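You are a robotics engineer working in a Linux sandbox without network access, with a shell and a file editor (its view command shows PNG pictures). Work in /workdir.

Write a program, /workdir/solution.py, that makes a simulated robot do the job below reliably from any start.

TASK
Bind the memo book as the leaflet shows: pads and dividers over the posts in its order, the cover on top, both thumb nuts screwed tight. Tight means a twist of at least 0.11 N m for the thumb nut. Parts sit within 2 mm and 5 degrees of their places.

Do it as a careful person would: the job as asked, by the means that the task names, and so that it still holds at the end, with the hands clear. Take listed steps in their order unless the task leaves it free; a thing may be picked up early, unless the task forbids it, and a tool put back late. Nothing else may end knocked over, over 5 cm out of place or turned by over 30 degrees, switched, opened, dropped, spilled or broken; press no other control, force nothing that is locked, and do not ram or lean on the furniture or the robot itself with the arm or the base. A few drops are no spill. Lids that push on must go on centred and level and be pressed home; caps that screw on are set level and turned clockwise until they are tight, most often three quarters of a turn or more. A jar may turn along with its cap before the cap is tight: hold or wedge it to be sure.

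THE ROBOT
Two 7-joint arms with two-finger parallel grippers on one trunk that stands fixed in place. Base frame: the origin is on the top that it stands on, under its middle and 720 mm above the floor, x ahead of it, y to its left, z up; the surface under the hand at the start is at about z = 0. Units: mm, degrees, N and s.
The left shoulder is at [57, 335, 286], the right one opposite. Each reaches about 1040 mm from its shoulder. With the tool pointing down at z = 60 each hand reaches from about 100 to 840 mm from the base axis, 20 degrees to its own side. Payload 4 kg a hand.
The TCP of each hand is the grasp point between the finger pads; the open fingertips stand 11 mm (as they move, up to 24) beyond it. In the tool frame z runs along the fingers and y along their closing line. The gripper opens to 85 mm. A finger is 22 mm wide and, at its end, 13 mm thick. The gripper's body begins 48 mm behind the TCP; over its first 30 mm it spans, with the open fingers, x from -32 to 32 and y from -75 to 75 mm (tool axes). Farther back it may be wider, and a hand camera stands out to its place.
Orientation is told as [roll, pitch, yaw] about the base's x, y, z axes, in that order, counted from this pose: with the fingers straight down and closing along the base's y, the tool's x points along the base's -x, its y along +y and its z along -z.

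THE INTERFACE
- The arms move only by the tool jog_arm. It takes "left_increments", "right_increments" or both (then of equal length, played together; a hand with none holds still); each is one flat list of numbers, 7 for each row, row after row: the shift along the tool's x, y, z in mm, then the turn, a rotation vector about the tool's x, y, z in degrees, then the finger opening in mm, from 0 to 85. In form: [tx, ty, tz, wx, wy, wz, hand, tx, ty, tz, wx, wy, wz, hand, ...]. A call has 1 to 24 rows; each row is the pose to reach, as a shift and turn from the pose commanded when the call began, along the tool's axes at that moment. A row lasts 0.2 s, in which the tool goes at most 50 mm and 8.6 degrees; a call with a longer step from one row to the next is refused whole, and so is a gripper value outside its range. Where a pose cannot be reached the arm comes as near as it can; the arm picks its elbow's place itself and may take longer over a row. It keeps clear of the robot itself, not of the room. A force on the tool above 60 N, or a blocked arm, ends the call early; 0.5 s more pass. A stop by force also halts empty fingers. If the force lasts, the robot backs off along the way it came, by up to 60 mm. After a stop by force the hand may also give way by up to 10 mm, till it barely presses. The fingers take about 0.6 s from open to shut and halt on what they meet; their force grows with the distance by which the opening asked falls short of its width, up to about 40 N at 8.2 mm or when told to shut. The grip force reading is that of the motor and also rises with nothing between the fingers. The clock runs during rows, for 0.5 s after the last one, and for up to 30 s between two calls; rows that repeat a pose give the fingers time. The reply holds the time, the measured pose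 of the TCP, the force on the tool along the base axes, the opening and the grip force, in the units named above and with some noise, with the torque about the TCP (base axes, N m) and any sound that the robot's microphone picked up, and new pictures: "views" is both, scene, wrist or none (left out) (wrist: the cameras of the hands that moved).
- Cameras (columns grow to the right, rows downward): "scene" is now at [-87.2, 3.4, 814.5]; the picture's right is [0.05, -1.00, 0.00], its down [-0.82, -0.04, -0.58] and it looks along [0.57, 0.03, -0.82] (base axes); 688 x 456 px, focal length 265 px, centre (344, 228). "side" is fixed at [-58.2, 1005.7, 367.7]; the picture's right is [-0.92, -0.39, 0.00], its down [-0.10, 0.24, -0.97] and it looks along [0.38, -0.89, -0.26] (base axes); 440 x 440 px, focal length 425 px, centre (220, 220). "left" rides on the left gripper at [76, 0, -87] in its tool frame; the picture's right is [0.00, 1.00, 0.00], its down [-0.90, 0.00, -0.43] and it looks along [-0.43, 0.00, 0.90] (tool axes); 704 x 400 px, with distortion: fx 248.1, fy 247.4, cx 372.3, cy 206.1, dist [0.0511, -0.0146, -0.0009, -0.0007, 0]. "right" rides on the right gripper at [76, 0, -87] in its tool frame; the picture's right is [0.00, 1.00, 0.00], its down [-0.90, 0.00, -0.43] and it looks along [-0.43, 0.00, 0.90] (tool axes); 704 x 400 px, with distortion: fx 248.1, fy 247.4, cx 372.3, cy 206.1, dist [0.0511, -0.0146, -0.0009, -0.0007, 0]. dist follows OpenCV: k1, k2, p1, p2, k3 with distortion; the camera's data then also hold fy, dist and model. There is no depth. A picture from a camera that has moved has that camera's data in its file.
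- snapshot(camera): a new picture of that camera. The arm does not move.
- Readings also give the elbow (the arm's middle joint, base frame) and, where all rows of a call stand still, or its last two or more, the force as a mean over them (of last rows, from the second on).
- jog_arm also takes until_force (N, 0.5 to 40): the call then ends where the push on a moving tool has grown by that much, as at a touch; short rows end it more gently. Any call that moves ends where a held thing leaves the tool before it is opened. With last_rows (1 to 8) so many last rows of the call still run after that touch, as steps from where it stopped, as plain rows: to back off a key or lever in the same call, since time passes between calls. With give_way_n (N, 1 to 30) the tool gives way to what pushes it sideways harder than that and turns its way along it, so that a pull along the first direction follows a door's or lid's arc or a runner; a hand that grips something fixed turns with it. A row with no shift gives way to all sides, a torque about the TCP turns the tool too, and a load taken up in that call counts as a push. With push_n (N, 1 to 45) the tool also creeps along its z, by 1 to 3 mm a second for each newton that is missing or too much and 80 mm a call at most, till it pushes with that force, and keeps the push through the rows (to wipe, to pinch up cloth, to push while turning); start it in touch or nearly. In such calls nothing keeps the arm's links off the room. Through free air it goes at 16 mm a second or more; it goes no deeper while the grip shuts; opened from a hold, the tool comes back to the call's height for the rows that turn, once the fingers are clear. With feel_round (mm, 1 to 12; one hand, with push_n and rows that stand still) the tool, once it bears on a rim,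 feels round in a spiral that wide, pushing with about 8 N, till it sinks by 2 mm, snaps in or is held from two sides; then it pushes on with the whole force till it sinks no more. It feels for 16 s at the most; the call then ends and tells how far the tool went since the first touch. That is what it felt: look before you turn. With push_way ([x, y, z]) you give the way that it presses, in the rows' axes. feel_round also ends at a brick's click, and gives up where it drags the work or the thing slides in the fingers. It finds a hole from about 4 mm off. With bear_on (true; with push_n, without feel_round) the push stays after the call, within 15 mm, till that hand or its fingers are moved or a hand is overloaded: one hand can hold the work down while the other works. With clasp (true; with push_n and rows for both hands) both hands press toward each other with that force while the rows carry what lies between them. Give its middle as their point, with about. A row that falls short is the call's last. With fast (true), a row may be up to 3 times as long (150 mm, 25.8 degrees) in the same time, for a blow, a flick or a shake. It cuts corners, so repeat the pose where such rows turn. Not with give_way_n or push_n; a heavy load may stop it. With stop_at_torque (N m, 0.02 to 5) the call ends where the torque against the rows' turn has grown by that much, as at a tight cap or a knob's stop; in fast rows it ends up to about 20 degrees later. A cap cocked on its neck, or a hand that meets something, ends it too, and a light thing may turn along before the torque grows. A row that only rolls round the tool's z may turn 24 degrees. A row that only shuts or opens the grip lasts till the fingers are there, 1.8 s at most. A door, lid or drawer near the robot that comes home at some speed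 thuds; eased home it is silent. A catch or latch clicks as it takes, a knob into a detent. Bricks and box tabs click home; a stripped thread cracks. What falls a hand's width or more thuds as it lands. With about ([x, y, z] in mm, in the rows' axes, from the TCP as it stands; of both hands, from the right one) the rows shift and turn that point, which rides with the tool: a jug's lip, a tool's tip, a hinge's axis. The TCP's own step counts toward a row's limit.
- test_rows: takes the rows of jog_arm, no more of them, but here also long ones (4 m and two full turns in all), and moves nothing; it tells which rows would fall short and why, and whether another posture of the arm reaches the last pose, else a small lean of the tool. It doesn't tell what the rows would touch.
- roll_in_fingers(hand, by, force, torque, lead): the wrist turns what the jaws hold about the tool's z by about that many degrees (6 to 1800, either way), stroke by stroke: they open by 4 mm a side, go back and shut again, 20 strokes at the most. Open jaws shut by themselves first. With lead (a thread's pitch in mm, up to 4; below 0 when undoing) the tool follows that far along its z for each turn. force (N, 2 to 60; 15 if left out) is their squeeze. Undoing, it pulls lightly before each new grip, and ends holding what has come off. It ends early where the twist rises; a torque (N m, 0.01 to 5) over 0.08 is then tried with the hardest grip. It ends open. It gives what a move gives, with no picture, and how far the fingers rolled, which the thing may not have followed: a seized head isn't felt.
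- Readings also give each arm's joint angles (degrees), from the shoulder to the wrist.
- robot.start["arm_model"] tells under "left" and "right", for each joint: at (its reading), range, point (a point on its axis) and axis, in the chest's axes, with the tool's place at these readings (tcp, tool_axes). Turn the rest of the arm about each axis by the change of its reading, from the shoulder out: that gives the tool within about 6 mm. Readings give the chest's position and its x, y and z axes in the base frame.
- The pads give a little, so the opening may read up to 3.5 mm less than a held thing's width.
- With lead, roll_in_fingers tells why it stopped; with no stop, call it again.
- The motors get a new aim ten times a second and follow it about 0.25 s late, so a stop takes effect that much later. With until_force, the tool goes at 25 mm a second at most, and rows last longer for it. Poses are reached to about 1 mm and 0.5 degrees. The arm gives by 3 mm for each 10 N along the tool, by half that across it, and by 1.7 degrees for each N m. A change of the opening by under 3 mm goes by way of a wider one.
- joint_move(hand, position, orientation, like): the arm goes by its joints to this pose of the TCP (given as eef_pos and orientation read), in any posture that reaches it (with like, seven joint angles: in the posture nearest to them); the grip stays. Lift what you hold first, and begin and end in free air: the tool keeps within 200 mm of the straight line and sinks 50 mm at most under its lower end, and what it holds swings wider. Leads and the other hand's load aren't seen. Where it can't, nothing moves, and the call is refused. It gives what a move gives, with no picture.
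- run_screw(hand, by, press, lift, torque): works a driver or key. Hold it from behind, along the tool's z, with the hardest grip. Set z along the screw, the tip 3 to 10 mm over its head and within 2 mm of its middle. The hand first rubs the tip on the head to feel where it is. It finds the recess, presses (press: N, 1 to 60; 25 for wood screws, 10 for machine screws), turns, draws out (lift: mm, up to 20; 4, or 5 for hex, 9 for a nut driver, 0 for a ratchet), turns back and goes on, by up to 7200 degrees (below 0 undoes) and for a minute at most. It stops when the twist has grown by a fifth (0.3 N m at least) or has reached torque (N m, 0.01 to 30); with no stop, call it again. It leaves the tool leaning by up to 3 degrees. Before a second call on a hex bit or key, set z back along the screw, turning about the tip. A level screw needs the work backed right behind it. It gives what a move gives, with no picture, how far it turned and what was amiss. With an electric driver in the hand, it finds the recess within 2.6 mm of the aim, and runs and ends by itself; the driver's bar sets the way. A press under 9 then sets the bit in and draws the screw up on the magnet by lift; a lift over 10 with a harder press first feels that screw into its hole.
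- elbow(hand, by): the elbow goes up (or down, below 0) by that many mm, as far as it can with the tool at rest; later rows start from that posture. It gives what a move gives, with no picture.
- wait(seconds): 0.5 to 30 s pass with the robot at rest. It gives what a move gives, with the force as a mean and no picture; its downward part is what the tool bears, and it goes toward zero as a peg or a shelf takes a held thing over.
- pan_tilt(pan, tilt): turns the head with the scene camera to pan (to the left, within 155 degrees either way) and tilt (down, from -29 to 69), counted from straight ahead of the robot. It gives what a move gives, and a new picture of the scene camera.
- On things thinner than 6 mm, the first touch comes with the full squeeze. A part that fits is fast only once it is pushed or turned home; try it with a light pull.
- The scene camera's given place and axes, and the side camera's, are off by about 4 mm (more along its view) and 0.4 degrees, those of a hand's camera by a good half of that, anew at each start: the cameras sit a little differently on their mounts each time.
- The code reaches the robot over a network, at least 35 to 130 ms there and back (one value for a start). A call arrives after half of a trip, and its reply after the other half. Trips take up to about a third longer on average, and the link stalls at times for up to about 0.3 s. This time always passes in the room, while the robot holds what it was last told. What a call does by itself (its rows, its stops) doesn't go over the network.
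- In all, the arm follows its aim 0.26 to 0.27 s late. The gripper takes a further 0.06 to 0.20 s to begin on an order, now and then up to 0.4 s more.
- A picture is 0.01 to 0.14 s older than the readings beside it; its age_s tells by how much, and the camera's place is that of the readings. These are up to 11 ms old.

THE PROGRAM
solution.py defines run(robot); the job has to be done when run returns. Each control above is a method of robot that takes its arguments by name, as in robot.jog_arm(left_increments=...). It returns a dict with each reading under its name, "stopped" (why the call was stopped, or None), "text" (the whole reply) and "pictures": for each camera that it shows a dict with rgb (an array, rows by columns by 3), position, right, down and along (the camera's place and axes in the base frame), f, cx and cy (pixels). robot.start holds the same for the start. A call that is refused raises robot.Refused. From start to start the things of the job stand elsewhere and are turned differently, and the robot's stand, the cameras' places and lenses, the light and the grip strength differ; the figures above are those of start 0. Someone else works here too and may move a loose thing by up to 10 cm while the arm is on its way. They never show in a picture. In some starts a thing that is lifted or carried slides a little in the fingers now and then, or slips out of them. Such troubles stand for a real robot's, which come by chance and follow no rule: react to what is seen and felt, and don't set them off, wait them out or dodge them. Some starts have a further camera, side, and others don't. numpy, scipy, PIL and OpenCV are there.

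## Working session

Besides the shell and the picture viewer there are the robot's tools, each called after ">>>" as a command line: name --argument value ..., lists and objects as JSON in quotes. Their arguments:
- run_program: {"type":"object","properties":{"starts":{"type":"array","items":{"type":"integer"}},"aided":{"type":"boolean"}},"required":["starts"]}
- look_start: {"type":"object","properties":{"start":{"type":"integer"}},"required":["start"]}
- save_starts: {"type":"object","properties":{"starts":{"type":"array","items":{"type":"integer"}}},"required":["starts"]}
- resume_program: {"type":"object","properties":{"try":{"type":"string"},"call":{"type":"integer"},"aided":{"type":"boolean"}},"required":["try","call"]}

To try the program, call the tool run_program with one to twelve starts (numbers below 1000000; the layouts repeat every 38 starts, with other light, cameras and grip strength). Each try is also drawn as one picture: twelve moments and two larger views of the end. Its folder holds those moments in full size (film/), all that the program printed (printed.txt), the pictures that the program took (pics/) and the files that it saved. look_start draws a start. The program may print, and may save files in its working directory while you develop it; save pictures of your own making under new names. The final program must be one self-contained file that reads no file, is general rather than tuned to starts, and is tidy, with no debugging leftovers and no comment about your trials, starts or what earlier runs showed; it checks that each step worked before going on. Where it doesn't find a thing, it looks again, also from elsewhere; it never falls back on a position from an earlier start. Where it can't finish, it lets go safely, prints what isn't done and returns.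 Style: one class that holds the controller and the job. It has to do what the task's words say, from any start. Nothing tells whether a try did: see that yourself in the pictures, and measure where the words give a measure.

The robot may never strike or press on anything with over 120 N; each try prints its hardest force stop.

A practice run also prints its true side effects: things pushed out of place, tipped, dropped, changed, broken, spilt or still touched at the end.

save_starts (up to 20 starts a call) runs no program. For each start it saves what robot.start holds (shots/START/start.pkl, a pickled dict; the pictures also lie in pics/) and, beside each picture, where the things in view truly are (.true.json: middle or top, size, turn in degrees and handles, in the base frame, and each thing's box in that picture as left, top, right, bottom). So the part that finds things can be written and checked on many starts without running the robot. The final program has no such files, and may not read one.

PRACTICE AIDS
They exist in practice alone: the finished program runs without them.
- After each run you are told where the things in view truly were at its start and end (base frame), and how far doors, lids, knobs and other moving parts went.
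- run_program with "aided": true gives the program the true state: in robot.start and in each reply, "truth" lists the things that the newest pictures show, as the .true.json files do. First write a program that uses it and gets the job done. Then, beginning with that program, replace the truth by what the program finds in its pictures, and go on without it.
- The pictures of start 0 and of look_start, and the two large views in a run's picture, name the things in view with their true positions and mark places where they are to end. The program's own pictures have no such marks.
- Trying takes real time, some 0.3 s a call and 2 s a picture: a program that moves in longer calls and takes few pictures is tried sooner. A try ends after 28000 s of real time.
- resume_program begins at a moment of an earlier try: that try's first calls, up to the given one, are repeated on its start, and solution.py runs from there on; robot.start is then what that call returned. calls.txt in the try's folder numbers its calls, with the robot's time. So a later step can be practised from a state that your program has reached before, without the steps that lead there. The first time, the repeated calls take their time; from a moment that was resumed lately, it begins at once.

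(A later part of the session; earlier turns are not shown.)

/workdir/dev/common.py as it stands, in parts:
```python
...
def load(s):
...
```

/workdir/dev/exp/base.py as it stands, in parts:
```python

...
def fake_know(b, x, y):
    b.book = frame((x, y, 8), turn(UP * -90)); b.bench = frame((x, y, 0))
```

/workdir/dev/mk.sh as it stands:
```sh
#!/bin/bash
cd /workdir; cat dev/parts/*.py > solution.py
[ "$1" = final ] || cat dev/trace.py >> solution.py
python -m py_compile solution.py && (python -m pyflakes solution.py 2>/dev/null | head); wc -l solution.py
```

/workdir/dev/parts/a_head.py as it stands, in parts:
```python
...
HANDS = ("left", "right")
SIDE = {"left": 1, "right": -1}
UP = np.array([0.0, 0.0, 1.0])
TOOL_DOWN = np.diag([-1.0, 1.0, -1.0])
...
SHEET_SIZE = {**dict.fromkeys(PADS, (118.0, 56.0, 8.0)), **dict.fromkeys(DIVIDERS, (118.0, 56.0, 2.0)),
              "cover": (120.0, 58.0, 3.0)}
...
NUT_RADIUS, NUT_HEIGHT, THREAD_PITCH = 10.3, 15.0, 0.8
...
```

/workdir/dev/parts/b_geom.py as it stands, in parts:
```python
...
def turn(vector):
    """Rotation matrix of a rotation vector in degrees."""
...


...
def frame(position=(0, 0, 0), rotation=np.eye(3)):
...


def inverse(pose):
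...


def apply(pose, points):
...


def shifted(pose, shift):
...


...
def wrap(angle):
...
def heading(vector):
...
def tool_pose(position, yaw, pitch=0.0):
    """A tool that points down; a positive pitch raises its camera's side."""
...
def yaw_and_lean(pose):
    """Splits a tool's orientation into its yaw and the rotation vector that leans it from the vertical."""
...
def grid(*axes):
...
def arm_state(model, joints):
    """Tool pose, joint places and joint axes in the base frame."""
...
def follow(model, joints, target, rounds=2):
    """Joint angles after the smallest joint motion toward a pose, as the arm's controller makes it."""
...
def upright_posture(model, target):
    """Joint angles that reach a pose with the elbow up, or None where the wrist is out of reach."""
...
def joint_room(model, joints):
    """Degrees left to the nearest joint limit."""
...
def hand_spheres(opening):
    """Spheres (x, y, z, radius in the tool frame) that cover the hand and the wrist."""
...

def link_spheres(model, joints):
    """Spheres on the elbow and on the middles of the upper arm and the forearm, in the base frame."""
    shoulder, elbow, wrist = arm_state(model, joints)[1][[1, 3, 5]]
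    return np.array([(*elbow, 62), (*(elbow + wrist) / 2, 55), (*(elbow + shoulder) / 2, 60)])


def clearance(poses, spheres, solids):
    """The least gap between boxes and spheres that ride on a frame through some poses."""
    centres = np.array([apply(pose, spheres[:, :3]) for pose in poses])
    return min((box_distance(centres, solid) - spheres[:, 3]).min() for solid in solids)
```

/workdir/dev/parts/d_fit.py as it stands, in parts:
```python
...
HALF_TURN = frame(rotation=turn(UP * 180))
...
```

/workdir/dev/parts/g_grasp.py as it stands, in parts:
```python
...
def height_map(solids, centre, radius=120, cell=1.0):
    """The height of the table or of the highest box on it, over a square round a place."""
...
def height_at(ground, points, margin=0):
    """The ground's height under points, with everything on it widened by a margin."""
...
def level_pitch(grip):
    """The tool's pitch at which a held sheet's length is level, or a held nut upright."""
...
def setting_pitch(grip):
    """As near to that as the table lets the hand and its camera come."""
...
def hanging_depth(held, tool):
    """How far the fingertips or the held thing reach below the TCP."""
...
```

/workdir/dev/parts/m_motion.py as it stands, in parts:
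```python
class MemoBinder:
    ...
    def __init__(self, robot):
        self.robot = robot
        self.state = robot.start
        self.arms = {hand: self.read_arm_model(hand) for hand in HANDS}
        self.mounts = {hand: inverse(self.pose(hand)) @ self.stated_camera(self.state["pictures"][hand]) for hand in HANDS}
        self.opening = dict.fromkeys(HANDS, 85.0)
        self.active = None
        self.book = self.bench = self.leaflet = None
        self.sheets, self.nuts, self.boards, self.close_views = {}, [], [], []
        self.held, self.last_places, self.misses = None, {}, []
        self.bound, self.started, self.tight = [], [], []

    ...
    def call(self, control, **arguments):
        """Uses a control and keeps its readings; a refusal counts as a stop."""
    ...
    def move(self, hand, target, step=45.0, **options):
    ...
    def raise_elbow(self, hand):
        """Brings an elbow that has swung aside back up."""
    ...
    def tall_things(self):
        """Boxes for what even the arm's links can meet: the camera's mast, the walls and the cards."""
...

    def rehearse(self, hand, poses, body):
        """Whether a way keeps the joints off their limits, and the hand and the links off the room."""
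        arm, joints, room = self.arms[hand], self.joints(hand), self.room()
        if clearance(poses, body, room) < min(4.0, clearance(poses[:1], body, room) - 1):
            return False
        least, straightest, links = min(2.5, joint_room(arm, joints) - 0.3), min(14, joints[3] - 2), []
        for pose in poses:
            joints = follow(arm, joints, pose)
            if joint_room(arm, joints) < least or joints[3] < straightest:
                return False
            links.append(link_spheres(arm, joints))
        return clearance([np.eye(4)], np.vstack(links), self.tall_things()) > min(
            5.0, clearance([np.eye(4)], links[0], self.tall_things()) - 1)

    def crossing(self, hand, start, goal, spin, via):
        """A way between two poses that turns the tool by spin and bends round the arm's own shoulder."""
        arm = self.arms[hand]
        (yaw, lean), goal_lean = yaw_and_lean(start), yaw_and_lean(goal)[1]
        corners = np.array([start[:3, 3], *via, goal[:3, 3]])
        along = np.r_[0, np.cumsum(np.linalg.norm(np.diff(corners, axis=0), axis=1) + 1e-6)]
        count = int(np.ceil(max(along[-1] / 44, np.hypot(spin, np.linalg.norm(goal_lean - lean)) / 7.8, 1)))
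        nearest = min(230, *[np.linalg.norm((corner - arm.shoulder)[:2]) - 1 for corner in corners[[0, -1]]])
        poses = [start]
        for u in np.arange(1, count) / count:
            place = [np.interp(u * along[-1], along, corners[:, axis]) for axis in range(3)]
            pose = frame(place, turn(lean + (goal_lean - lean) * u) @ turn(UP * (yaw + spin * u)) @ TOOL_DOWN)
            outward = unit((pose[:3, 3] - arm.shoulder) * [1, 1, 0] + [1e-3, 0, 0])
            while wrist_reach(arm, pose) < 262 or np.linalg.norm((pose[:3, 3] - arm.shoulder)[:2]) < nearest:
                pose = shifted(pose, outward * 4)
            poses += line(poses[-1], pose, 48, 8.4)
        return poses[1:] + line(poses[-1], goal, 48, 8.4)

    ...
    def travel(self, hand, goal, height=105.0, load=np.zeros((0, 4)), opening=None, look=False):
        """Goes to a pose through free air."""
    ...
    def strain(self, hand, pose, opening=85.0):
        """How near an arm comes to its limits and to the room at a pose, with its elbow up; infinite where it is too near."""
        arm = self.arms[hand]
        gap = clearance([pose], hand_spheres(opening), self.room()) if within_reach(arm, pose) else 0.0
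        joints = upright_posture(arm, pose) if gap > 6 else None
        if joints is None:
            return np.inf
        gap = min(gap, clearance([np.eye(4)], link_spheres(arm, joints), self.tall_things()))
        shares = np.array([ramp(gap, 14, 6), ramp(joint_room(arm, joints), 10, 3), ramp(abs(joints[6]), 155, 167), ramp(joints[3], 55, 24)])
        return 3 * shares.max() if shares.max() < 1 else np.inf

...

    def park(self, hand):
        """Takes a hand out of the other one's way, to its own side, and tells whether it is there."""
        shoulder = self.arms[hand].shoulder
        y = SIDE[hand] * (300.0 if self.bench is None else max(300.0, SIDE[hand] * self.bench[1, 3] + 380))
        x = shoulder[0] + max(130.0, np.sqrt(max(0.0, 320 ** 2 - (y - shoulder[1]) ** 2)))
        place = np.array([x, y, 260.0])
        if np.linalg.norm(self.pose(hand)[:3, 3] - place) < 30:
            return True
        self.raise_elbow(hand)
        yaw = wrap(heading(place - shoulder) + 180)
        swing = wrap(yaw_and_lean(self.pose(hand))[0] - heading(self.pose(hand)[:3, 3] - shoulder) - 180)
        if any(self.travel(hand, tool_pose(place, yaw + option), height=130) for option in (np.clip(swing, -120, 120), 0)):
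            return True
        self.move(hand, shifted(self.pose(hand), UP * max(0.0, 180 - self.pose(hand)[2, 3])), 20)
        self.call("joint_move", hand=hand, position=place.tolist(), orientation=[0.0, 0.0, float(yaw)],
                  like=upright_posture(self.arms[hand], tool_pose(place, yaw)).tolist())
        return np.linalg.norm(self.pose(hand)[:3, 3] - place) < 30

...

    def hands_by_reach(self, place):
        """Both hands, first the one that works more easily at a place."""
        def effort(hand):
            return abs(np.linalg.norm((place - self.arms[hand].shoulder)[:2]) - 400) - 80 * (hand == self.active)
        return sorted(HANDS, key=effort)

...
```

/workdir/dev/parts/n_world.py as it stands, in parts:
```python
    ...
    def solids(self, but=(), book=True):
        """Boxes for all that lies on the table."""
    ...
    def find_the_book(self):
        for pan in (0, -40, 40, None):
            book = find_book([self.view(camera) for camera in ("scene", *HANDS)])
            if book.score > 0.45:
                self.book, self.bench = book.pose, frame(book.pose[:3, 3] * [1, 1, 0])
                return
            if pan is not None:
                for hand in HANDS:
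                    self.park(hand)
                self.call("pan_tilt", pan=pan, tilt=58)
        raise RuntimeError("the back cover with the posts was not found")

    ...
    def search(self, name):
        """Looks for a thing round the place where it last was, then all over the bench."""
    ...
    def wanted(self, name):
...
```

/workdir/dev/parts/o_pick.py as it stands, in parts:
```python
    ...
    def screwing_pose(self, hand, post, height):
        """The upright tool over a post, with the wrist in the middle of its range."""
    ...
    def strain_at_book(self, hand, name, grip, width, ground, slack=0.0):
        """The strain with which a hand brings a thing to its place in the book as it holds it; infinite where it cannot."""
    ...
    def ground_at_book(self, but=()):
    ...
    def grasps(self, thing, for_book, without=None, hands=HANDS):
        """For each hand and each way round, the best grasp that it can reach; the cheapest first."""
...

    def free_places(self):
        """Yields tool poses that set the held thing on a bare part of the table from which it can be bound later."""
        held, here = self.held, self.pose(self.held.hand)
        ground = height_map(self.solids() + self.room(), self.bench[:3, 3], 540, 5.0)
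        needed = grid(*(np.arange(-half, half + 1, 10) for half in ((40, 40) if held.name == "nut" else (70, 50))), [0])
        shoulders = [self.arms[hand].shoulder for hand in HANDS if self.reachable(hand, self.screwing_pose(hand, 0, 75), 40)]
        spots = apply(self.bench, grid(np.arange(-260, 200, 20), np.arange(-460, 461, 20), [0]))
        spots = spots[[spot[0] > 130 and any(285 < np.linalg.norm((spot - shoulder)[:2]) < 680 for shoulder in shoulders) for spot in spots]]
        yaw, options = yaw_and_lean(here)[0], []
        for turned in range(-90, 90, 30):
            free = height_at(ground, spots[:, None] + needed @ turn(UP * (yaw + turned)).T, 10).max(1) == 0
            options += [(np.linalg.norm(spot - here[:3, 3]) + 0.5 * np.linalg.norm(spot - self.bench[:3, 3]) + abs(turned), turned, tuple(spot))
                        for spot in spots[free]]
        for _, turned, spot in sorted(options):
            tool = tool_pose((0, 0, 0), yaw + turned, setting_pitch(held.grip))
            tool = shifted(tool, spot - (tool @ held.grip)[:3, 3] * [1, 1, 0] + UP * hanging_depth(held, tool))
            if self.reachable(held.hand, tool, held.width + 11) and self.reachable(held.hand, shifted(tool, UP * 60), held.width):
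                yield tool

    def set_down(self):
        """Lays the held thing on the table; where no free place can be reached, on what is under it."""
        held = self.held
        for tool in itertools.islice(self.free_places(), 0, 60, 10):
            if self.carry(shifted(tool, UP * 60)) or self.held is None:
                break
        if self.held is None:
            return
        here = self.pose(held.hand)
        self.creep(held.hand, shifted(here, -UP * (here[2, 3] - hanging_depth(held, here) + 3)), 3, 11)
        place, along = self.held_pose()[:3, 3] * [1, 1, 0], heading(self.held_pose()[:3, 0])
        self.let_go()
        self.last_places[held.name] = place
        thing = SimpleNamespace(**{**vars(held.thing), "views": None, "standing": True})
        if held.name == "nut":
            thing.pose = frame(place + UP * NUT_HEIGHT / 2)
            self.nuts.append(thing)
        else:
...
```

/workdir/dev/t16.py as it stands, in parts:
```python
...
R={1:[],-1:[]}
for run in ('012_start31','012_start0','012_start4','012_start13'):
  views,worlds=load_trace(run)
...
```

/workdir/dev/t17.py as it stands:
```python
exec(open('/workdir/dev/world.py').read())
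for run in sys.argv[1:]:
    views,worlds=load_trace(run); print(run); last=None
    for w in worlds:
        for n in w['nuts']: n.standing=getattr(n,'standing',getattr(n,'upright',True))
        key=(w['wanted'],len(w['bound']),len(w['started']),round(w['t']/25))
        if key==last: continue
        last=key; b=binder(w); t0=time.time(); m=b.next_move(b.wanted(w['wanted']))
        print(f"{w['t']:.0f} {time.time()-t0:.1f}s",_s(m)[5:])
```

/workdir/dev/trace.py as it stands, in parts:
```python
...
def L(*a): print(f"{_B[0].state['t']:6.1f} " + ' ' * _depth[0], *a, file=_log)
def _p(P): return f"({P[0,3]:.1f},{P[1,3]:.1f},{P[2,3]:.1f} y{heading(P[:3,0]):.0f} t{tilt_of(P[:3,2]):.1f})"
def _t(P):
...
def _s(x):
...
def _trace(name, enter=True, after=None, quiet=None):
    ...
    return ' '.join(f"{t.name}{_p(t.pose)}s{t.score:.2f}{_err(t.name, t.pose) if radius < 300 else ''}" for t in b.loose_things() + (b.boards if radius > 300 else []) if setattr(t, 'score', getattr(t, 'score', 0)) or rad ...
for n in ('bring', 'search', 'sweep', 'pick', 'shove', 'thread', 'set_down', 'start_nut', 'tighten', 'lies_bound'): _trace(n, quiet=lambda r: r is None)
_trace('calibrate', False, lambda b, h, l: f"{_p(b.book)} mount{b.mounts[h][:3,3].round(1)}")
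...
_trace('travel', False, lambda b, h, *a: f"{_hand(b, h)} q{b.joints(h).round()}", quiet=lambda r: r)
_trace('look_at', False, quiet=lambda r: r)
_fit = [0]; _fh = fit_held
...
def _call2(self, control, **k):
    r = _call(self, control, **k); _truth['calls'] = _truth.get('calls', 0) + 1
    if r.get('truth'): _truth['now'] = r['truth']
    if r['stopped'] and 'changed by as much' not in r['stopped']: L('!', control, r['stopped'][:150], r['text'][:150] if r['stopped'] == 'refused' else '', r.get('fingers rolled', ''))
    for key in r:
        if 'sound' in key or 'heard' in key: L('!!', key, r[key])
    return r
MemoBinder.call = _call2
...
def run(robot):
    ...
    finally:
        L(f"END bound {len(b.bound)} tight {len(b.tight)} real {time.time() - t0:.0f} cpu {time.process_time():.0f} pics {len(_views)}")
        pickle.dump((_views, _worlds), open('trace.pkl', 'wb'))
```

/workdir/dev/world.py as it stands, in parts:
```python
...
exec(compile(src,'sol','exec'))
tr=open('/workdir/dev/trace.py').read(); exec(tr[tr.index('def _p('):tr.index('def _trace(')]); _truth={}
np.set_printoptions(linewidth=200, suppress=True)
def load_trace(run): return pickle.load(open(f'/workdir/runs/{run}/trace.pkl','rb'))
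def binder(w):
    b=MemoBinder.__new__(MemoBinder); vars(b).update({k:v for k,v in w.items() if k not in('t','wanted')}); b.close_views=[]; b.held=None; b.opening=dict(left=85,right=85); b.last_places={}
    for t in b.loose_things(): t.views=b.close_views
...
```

```bash
cd /workdir; cat > dev/t18.py <<'E'
exec(open('/workdir/dev/world.py').read())
import json
views,worlds=load_trace('012_start13'); w=worlds[0]; b=binder(w); a=b.arms['right']
print(a.shoulder,a.upper_arm,a.forearm,a.hand_length,_p(b.book))
names=set()
for s in range(38):
    d=json.load(open(f'/workdir/shots/{s}/pics/000_scene.true.json'))['things']; names|={t['name'] for t in d}
print(names)
Y=[]
for s in range(38):
    for cam in ('scene','side','left','right'):
        try: d=json.load(open(f'/workdir/shots/{s}/pics/000_{cam}.true.json'))['things']
        except: continue
        c=[t for t in d if 'back' in t['name'] or 'post' in t['name']]
        if c: Y.append((s,c[0]['centre'][:2])); break
print(Y)
for x,y in ((290,-420),(290,-400),(290,-360),(290,-335),(290,-300),(290,-260),(290,180),(240,-100),(240,0)):
    b.book=frame((x,y,8),turn(UP*-90)); b.bench=frame((x,y,0)); b.leaflet=None; b.sheets={}; b.boards=[]; b.nuts=[]
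    g=b.ground_at_book(); out=[]
    for hand in HANDS:
      for fl in (np.eye(4),HALF_TURN):
        r=[]
        for u,p in itertools.product((0,),(-20,-10,0,10,20)):
            tool=frame((u,0,0),turn([0,p,0])@TOOL_DOWN)@frame((0,0,-17))
            r.append(b.strain_at_book(hand,'pink',fl@inverse(tool),56,g))
        out.append(hand[0]+str(np.round(r,1)).replace('inf',' - '))
    print(x,y,*out,[round(b.strain(h,b.screwing_pose(h,p,75),40),1) for h in HANDS for p in (0,1)])
E
python dev/t18.py
```

```text
[  60.  -329.9  285.9] 420.83558547252153 314.4354305735917 309.5000161550884 (290.0,-420.0,8.0 y-90 t0.0)
{'leaflet', 'punched note pad', 'back cover', 'thumb nut', 'nut board', 'bead board', 'tab divider', 'front cover', 'pen end knob', 'round bead', 'page rest', 'bead pattern card', 'beehive bead', 'spacer bead', 'window handle'}
[(0, [290.0, 80.0]), (1, [290.0, 30.0]), (2, [290.0, -120.0]), (3, [290.0, -320.0]), (4, [290.0, -220.0]), (5, [290.0, 30.0]), (6, [290.0, 180.0]), (7, [290.0, 80.0]), (8, [290.0, -120.0]), (9, [290.0, -20.0]), (10, [290.0, -20.0]), (11, [290.0, 80.0]), (12, [290.0, 180.0]), (15, [290.0, 30.0]), (16, [290.0, -70.0]), (19, [290.0, -120.0]), (20, [290.0, -220.0]), (21, [290.0, -320.0]), (22, [240.0, -120.0]), (23, [290.0, 180.0]), (24, [290.0, -20.0]), (26, [290.0, -220.0]), (27, [290.0, -120.0]), (28, [290.0, -20.0]), (29, [290.0, 180.0]), (30, [290.0, -20.0]), (31, [290.0, -120.0]), (32, [240.0, 130.0]), (33, [290.0, -120.0]), (34, [290.0, 180.0]), (35, [290.0, -20.0]), (36, [290.0, -120.0]), (37, [290.0, 180.0])]
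290 -420 l[1.2  -   -   -   - ] l[1.2  -   -   -   - ] r[ -   -   -  1.5 0. ] r[ -   -   -  1.5 0. ] [inf, inf, np.float64(2.1), np.float64(0.1)]
290 -400 l[0.6  -   -   -   - ] l[0.5  -   -   -   - ] r[ -   -   -  2.3 0. ] r[ -   -   -  2.3 0. ] [inf, inf, np.float64(2.3), np.float64(0.7)]
290 -360 l[0.1 1.1  -   -   - ] l[0.  1.1  -   -   - ] r[ -   -   -   -  1.7] r[ -   -   -   -  1.7] [np.float64(2.0), inf, np.float64(2.4), np.float64(1.7)]
290 -335 l[0.  0.9 2.6  -   - ] l[0.  0.2 2.6  -   - ] r[ -   -   -   -  2.7] r[ -   -   -   -  2.7] [np.float64(0.9), inf, np.float64(2.3), np.float64(2.1)]
290 -300 l[0.  0.5 1.2  -   - ] l[ 0.  0.  1.  -   - ] r[2.3  -   -   -   - ] r[2.3  -   -   -   - ] [np.float64(0.0), inf, np.float64(1.7), np.float64(2.4)]
290 -260 l[0.  0.  0.9 1.7  - ] l[0.  0.  0.  1.7  - ] r[0.5 2.6  -   -   - ] r[0.5 2.6  -   -   - ] [np.float64(0.0), np.float64(1.1), np.float64(0.7), np.float64(2.3)]
290 180 l[ -   -  1.4 0.  0. ] l[ -   -  1.4 0.  0. ] r[0.6 0.  0.  0.  0. ] r[1.3 0.9 0.1 0.  0. ] [np.float64(0.7), np.float64(0.0), np.float64(0.0), np.float64(0.0)]
240 -100 l[0.  0.  0.5 1.4 1.9] l[0. 0. 0. 0. 0.] r[0.  0.  0.1  -   - ] r[0.3 0.  0.1  -   - ] [np.float64(0.0), np.float64(0.0), np.float64(0.0), np.float64(0.5)]
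240 0 l[0.8 0.  0.  0.5 1.2] l[0.8 0.  0.  0.  0. ] r[0.  0.  0.  0.  0.8] r[1.2 0.5 0.  0.  0.8] [np.float64(0.0), np.float64(0.0), np.float64(0.0), np.float64(0.0)]
```

```bash
cd /workdir; cat > dev/ed.py <<'E'
def sub(f,a,b,n=1):
    p=f'/workdir/dev/parts/{f}.py'; s=open(p).read(); assert s.count(a)==n,(f,a,s.count(a)); open(p,'w').write(s.replace(a,b))
def cut(f,a,b,new):
    p=f'/workdir/dev/parts/{f}.py'; s=open(p).read(); i=s.index(a); j=s.index(b,i) if b else len(s); open(p,'w').write(s[:i]+new+s[j:])
E
python - <<'E'
exec(open('/workdir/dev/ed.py').read())
cut('b_geom','def link_spheres','def clearance','''def arm_spheres(model, joints):
    """Spheres that cover an arm in the base frame: first those of its links, then those of its open hand."""
    tool, places, _ = arm_state(model, joints)
    links = np.vstack([np.linspace(places[1], places[3], 6), np.linspace(places[3], places[5], 5)[1:-1]])
    return np.vstack([np.c_[links, np.full(LINK_SPHERES, 58.0)], np.c_[apply(tool, OPEN_HAND[:, :3]), OPEN_HAND[:, 3]]])


def sphere_gap(first, second):
    return (np.linalg.norm(first[:, None, :3] - second[:, :3], axis=-1) - first[:, None, 3] - second[:, 3]).min()


''')
sub('b_geom','def arm_spheres','OPEN_HAND, LINK_SPHERES = hand_spheres(85), 9\n\n\ndef arm_spheres')
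sub('a_head','SIDE = {"left": 1, "right": -1}','SIDE, OTHER = {"left": 1, "right": -1}, {"left": "right", "right": "left"}')
cut('m_motion','    def rehearse','    def crossing','''    def rehearse(self, hand, poses, body):
        """Whether a way keeps the joints off their limits, and the hand and the links off the room and the other arm."""
        arm, joints, room = self.arms[hand], self.joints(hand), self.room()
        if clearance(poses, body, room) < min(4.0, clearance(poses[:1], body, room) - 1):
            return False
        least, straightest, spheres = min(2.5, joint_room(arm, joints) - 0.3), min(14, joints[3] - 2), []
        for pose in poses:
            joints = follow(arm, joints, pose)
            if joint_room(arm, joints) < least or joints[3] < straightest:
                return False
            spheres.append(arm_spheres(arm, joints))
        other = arm_spheres(self.arms[OTHER[hand]], self.joints(OTHER[hand]))
        at_first, at_worst = (min(clearance([np.eye(4)], np.vstack([each[:LINK_SPHERES] for each in part]), self.tall_things()),
                                  sphere_gap(np.vstack(part), other) - 5) for part in (spheres[:1], spheres))
        return at_worst > min(5.0, at_first - 1)

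''')
sub('m_motion','''        gap = min(gap, clearance([np.eye(4)], link_spheres(arm, joints), self.tall_things()))
''','''        spheres = arm_spheres(arm, joints)
        gap = min(gap, clearance([np.eye(4)], spheres[:LINK_SPHERES], self.tall_things()),
                  sphere_gap(spheres, self.parking[OTHER[hand]].spheres) / 4)
''')
cut('m_motion','    def park(self','    def hands_by_reach','''    def parking_place(self, hand):
        """Where a hand waits, on its own side and out of the other one's way."""
        arm = self.arms[hand]
        y = SIDE[hand] * (300.0 if self.bench is None else max(300.0, SIDE[hand] * self.bench[1, 3] + 380))
        place = np.array([arm.shoulder[0] + np.sqrt(max(130 ** 2, 320 ** 2 - (y - arm.shoulder[1]) ** 2)), y, 260.0])
        yaw = float(wrap(heading(place - arm.shoulder) + 180))
        joints = upright_posture(arm, tool_pose(place, yaw))
        return SimpleNamespace(place=place, yaw=yaw, joints=joints, spheres=arm_spheres(arm, joints))

    def park(self, hand):
        """Takes a hand to its parking place and tells whether it is there."""
        parking = self.parking[hand]
        if np.linalg.norm(self.pose(hand)[:3, 3] - parking.place) < 30:
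            return True
        self.raise_elbow(hand)
        swing = wrap(yaw_and_lean(self.pose(hand))[0] - heading(self.pose(hand)[:3, 3] - self.arms[hand].shoulder) - 180)
        if any(self.travel(hand, tool_pose(parking.place, parking.yaw + option), 130) for option in (np.clip(swing, -120, 120), 0)):
            return True
        self.move(hand, shifted(self.pose(hand), UP * max(0.0, 180 - self.pose(hand)[2, 3])), 20)
        self.call("joint_move", hand=hand, position=parking.place.tolist(), orientation=[0.0, 0.0, parking.yaw], like=parking.joints.tolist())
        return np.linalg.norm(self.pose(hand)[:3, 3] - parking.place) < 30

    def take_turn(self, hand):
        """Lets a hand work, once the other one is out of its way."""
        if not (self.park(OTHER[hand]) or self.park(hand) and self.park(OTHER[hand])):
            raise RuntimeError(f"the {OTHER[hand]} arm could not be moved out of the way")
        self.raise_elbow(hand)
        self.active = hand

''')
sub('m_motion','''        self.book = self.bench = self.leaflet = None
''','''        self.book = self.bench = self.leaflet = None
        self.parking = {hand: self.parking_place(hand) for hand in HANDS}
''')
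sub('n_world','''frame(book.pose[:3, 3] * [1, 1, 0])
''','''frame(book.pose[:3, 3] * [1, 1, 0])
                self.parking = {hand: self.parking_place(hand) for hand in HANDS}
''')
cut('o_pick','    def free_places','    def set_down','''    def plain_grips(self, name):
        """The hands and grips by which a thing that lies on the bare table can be bound, with their costs."""
        height = NUT_HEIGHT if name == "nut" else SHEET_SIZE[name][2]
        thing, at_book = SimpleNamespace(name=name, pose=frame(UP * height / 2), standing=True), self.ground_at_book()
        plans = [plan for plan in (nut_grasps if name == "nut" else sheet_grasps)(thing, height_map([], np.zeros(3)))
                 if plan.opening > plan.width + 12 and plan.cost < 2.4 and abs(plan.tool[0, 3]) < 10 and abs(plan.tool[2, 1]) < 0.01]
        plans = {(round(level_pitch(plan.grip)), round(heading(plan.tool[:3, 0]) / 90)): plan for plan in sorted(plans, key=lambda plan: -plan.cost)}
        grips = [(plan.cost + self.strain_at_book(hand, name, flip @ plan.grip, plan.width, at_book), hand, plan.tool @ flip)
                 for plan, hand, flip in itertools.product(plans.values(), HANDS, (np.eye(4), HALF_TURN))]
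        return sorted((grip for grip in grips if grip[0] < np.inf), key=lambda grip: grip[0])

    def free_places(self):
        """Yields tool poses that set the held thing on a bare part of the table, first those from which it is easily bound."""
        held, here, grips = self.held, self.pose(self.held.hand), self.plain_grips(self.held.name)
        ground = height_map(self.solids() + self.room(), self.bench[:3, 3], 540, 5.0)
        needed = grid(*(np.arange(-half, half + 1, 10) for half in ((40, 40) if held.name == "nut" else (70, 50))), [0])
        spots = apply(self.bench, grid(np.arange(-260, 200, 20), np.arange(-460, 461, 20), [0]))
        spots, yaw, options = spots[spots[:, 0] > 130], yaw_and_lean(here)[0], []
        for turned in range(-180, 180, 30):
            free = height_at(ground, spots[:, None] + needed @ turn(UP * (yaw + turned)).T, 10).max(1) == 0
            options += [(np.linalg.norm(spot - here[:3, 3]) + 0.5 * np.linalg.norm(spot - self.bench[:3, 3]) + abs(turned), turned, tuple(spot))
                        for spot in spots[free]]
        options.sort()
        for allowed in (grips[0][0] + 0.8, grips[0][0] + 2.5, None) if grips else (None,):
            for _, turned, spot in options[:60] + options[60::7]:
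                tool = tool_pose((0, 0, 0), yaw + turned, setting_pitch(held.grip))
                tool = shifted(tool, spot - (tool @ held.grip)[:3, 3] * [1, 1, 0] + UP * hanging_depth(held, tool))
                lying = frame(spot, turn(UP * heading((tool @ held.grip)[:3, 0])))
                if max(self.strain(held.hand, tool, held.width + 11), self.strain(held.hand, shifted(tool, UP * 60), held.width)) < 2.5 and (
                        allowed is None or any(cost + self.strain(hand, lying @ grip) < allowed for cost, hand, grip in grips if cost < allowed)):
                    yield tool

''')
sub('o_pick','itertools.islice(self.free_places(), 0, 60, 10)','itertools.islice(self.free_places(), 0, 30, 5)')
E
sed -i 's/b.close_views=\[\]; b.held=None;/b.close_views=[]; b.held=None; b.parking={h:b.parking_place(h) for h in HANDS};/' dev/world.py
sed -i "s/b.bench = frame((x, y, 0))/b.bench = frame((x, y, 0)); b.parking = {h: b.parking_place(h) for h in HANDS}/" dev/exp/base.py
python dev/t17.py 012_start31 | sed -n '7,14p'
cat > dev/t19.py <<'E'
exec(open('/workdir/dev/world.py').read())
for run,idx in (('012_start13',1),('012_start13',9),('012_start4',3),('012_start31',-3)):
    views,worlds=load_trace(run); w=worlds[idx]
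    for n in w['nuts']: n.standing=getattr(n,'upright',True)
    b=binder(w); th=b.wanted(w['wanted']); g=b.grasps(th,False)[0]
    b.sheets.pop(th.name,None); b.nuts=[n for n in b.nuts if n is not th]
    b.held=SimpleNamespace(hand=g.hand,name=th.name,thing=th,width=g.width,grip=g.grip)
    b.state[g.hand+'_eef_pos']=g.tool[:3,3]+UP*70; b.state[g.hand+'_orientation']=Rotation.from_matrix(g.tool[:3,:3]@TOOL_DOWN).as_euler('xyz',True)
    t0=time.time(); print(run,th.name,_s(g),[(round(c,1),h[0],round(level_pitch(inverse(t)))) for c,h,t in b.plain_grips(th.name)],f'{time.time()-t0:.1f}')
    for tool in itertools.islice(b.free_places(),0,11,5):
        P=tool@g.grip; P=frame([*P[:2,3],7.5 if th.name=='nut' else SHEET_SIZE[th.name][2]/2],turn(UP*heading(P[:3,0]))); t1=time.time()-t0
        print('  ',_t(tool),f'{t1:.1f}s',_s(b.grasps(SimpleNamespace(name=th.name,pose=P,standing=True),True)[0])); t0=time.time()
E
python dev/t19.py
```

```text
290 1.8s teal(366.0,-445.8,19.5 y-88 t0.7) s0.96 book=True ['r0.0', 'r0.4', 'l5.5', 'l10.2'] grasp[r<366.0,-445.8,35.0 y92 t0> c0.0 u0 p0 r-0 o69 b2.9]]
321 1.1s green(173.4,173.9,4.5 y135 t1.6) s0.92 book=True ['r0.1', 'r0.4', 'l2.3', 'l8.4'] grasp[r<173.0,174.1,21.7 y135 t2> c0.1 u0 p-0 r-0 o69 b4.7]]
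362 4.0s purple(192.1,-453.0,19.2 y-88 t0.0) s0.93 book=True ['r6.1', 'r6.5', 'l7.7', 'l9.7'] grasp[r<193.9,-469.8,32.5 y-89 t21> c6.1 u17 p20 r-5 o69 b7.8]]
373 4.0s purple(192.2,-453.1,19.4 y-88 t0.3) s0.95 book=True ['r6.0', 'r6.6', 'l7.7', 'l9.9'] grasp[r<193.4,-482.6,34.1 y92 t20> c6.0 u29 p-20 r0 o69 b8.7]]
406 0.4s purple(191.7,-452.7,1.0 y-88 t0.0) s0.95 book=True [] ]
431 0.5s purple(191.7,-452.7,1.0 y-88 t0.0) s0.95 book=True [] ]
444 6.8s purple(212.6,-449.2,20.0 y-84 t0.8) s0.95 book=True ['l4.8', 'r5.0', 'r5.3', 'l10.7'] grasp[l<211.8,-440.1,34.2 y96 t19> c4.8 u-9 p20 r1 o69 b8.7]]
487 0.3s blue(512.5,-482.4,16.2 y38 t11.7) s0.90 book=True ['r0.3', 'r0.5'] grasp[r<516.0,-482.2,33.0 y-142 t12> c0.3 u0 p0 r0 o69 b4.7]]
012_start13 pink grasp[l<342.6,-63.8,39.4 y-77 t17> c0.3 u-4 p0 r0 o69 b4.7] [(np.float64(2.0), 'r', 20), (np.float64(2.0), 'r', -20), (np.float64(2.4), 'r', -10), (np.float64(2.4), 'r', 10), (np.float64(3.2), 'l', 20), (np.float64(3.2), 'l', -20)] 0.2
   <385.0,-285.7,21.2 y-77 t0> 0.7s grasp[r<382.7,-275.6,21.5 y103 t20> c2.1 u6 p20 r0 o69 b8.5]
   <280.2,-262.7,21.2 y-167 t0> 0.2s grasp[r<290.3,-260.4,21.5 y-167 t20> c2.4 u6 p-20 r0 o69 b8.5]
   <220.2,-262.7,21.2 y-167 t0> 0.1s grasp[r<238.1,-258.6,21.5 y-167 t20> c2.5 u14 p-20 r0 o69 b8.5]
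012_start13 orange grasp[r<238.4,-98.7,35.0 y-95 t0> c0.2 u-12 p0 r0 o69 b2.9] [(np.float64(2.3), 'r', 20), (np.float64(2.3), 'r', -20), (np.float64(2.7), 'r', -10), (np.float64(2.7), 'r', 10), (np.float64(3.4), 'l', 20), (np.float64(3.4), 'l', -20)] 0.2
   <359.1,-270.9,19.7 y-65 t0> 0.6s grasp[r<367.2,-288.6,21.5 y-65 t20> c2.3 u7 p20 r0 o69 b2.1]
   <372.1,-260.7,19.7 y-5 t0> 0.1s grasp[r<391.5,-262.5,21.5 y175 t20> c2.5 u7 p-20 r0 o69 b2.1]
   <245.2,-849.9,19.7 y-95 t0> 0.1s grasp[r<242.3,-881.2,20.5 y85 t10> c2.8 u19 p-10 r0 o69 b2.0]
012_start4 orange grasp[r<215.6,110.2,35.0 y-92 t0> c0.6 u-0 p0 r0 o69 b2.9] [(np.float64(1.3), 'l', -10), (np.float64(1.3), 'l', 10), (np.float64(1.5), 'l', -10), (np.float64(2.2), 'r', 10), (np.float64(2.2), 'r', -10), (np.float64(2.3), 'l', -20), (np.float64(2.3), 'l', 20), (np.float64(2.3), 'r', -20), (np.float64(2.3), 'r', 20), (np.float64(2.5), 'l', 10), (np.float64(4.6), 'l', -20), (np.float64(4.6), 'l', 20)] 0.2
   <209.7,-44.4,19.7 y-92 t0> 0.7s grasp[l<209.9,-41.0,20.5 y-92 t10> c1.3 u-3 p-10 r0 o69 b2.0]
   <169.7,-64.4,19.7 y-92 t0> 0.0s grasp[l<169.9,-61.0,20.5 y88 t10> c1.8 u-3 p10 r-0 o69 b2.0]
   <169.7,-44.4,19.7 y-122 t0> 0.1s grasp[l<171.6,-41.5,20.5 y-122 t10> c1.4 u-3 p-10 r0 o69 b2.0]
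012_start31 nut grasp[r<298.1,-239.1,26.2 y92 t40> c4.8 u-16 p50 r-0 o41 b11.0] [(np.float64(0.0), 'l', 0), (np.float64(0.0), 'l', 0), (np.float64(0.0), 'r', 0), (np.float64(0.0), 'r', 0), (np.float64(0.0), 'l', 0), (np.float64(0.0), 'l', 0), (np.float64(0.0), 'r', 0), (np.float64(0.0), 'r', 0), (np.float64(0.0), 'l', 0), (np.float64(0.0), 'l', 0), (np.float64(0.0), 'r', 0), (np.float64(0.0), 'r', 0), (np.float64(0.0), 'l', 0), (np.float64(0.0), 'l', 0), (np.float64(0.0), 'r', 0), (np.float64(0.0), 'r', 0)] 0.1
   <286.8,-240.0,23.9 y92 t50> 0.4s grasp[l<287.3,-256.1,28.1 y165 t0> c0.4 u0 p0 r0 o41 b11.0]
   <286.8,-260.0,23.9 y92 t50> 0.0s grasp[l<287.3,-276.1,28.1 y165 t0> c0.6 u0 p0 r0 o41 b11.0]
   <366.8,-220.0,23.9 y92 t50> 0.0s grasp[r<367.3,-236.1,28.1 y90 t0> c0.0 u0 p0 r0 o41 b11.0]
```

```bash
cd /workdir; python - <<'E'
p='/workdir/dev/trace.py'; s=open(p).read()
s=s.replace("""    for key in r:
        if 'sound' in key or 'heard' in key: L('!!', key, r[key])
""","""    for line_ in r['text'].split('\\n'):
        if re.search('sound|heard|thud|click|crack|microphone', line_): L('!!', line_[:150])
""")
s=s.replace("'start_nut', 'tighten', 'lies_bound')","'start_nut', 'tighten', 'holds_tight', 'lies_bound')")
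s=s.replace("pics {len(_views)}\")\n        pickle","pics {len(_views)} mem {__import__('resource').getrusage(0).ru_maxrss // 1000}\")\n        pickle")
s=s.replace("_trace('look_at', False, quiet=lambda r: r)","_trace('look_at', False, quiet=lambda r: r); _trace('park', False, quiet=lambda r: r)")
s=s.replace("    if r.get('truth')","    if control == 'joint_move': L('! joint_move', k['hand'])\n    if r.get('truth')")
open(p,'w').write(s)
E
dev/mk.sh; cat dev/mem.sh
```

```text
2124 solution.py
#!/bin/bash
while true; do echo "$(date +%T) $(free -m | awk '/Mem/{print $3}') $(ps -eo rss,cmd | grep -i python | grep -v grep | awk '{printf "%d ", $1/1024}')"; sleep 30; done >> /tmp/mem.log
```

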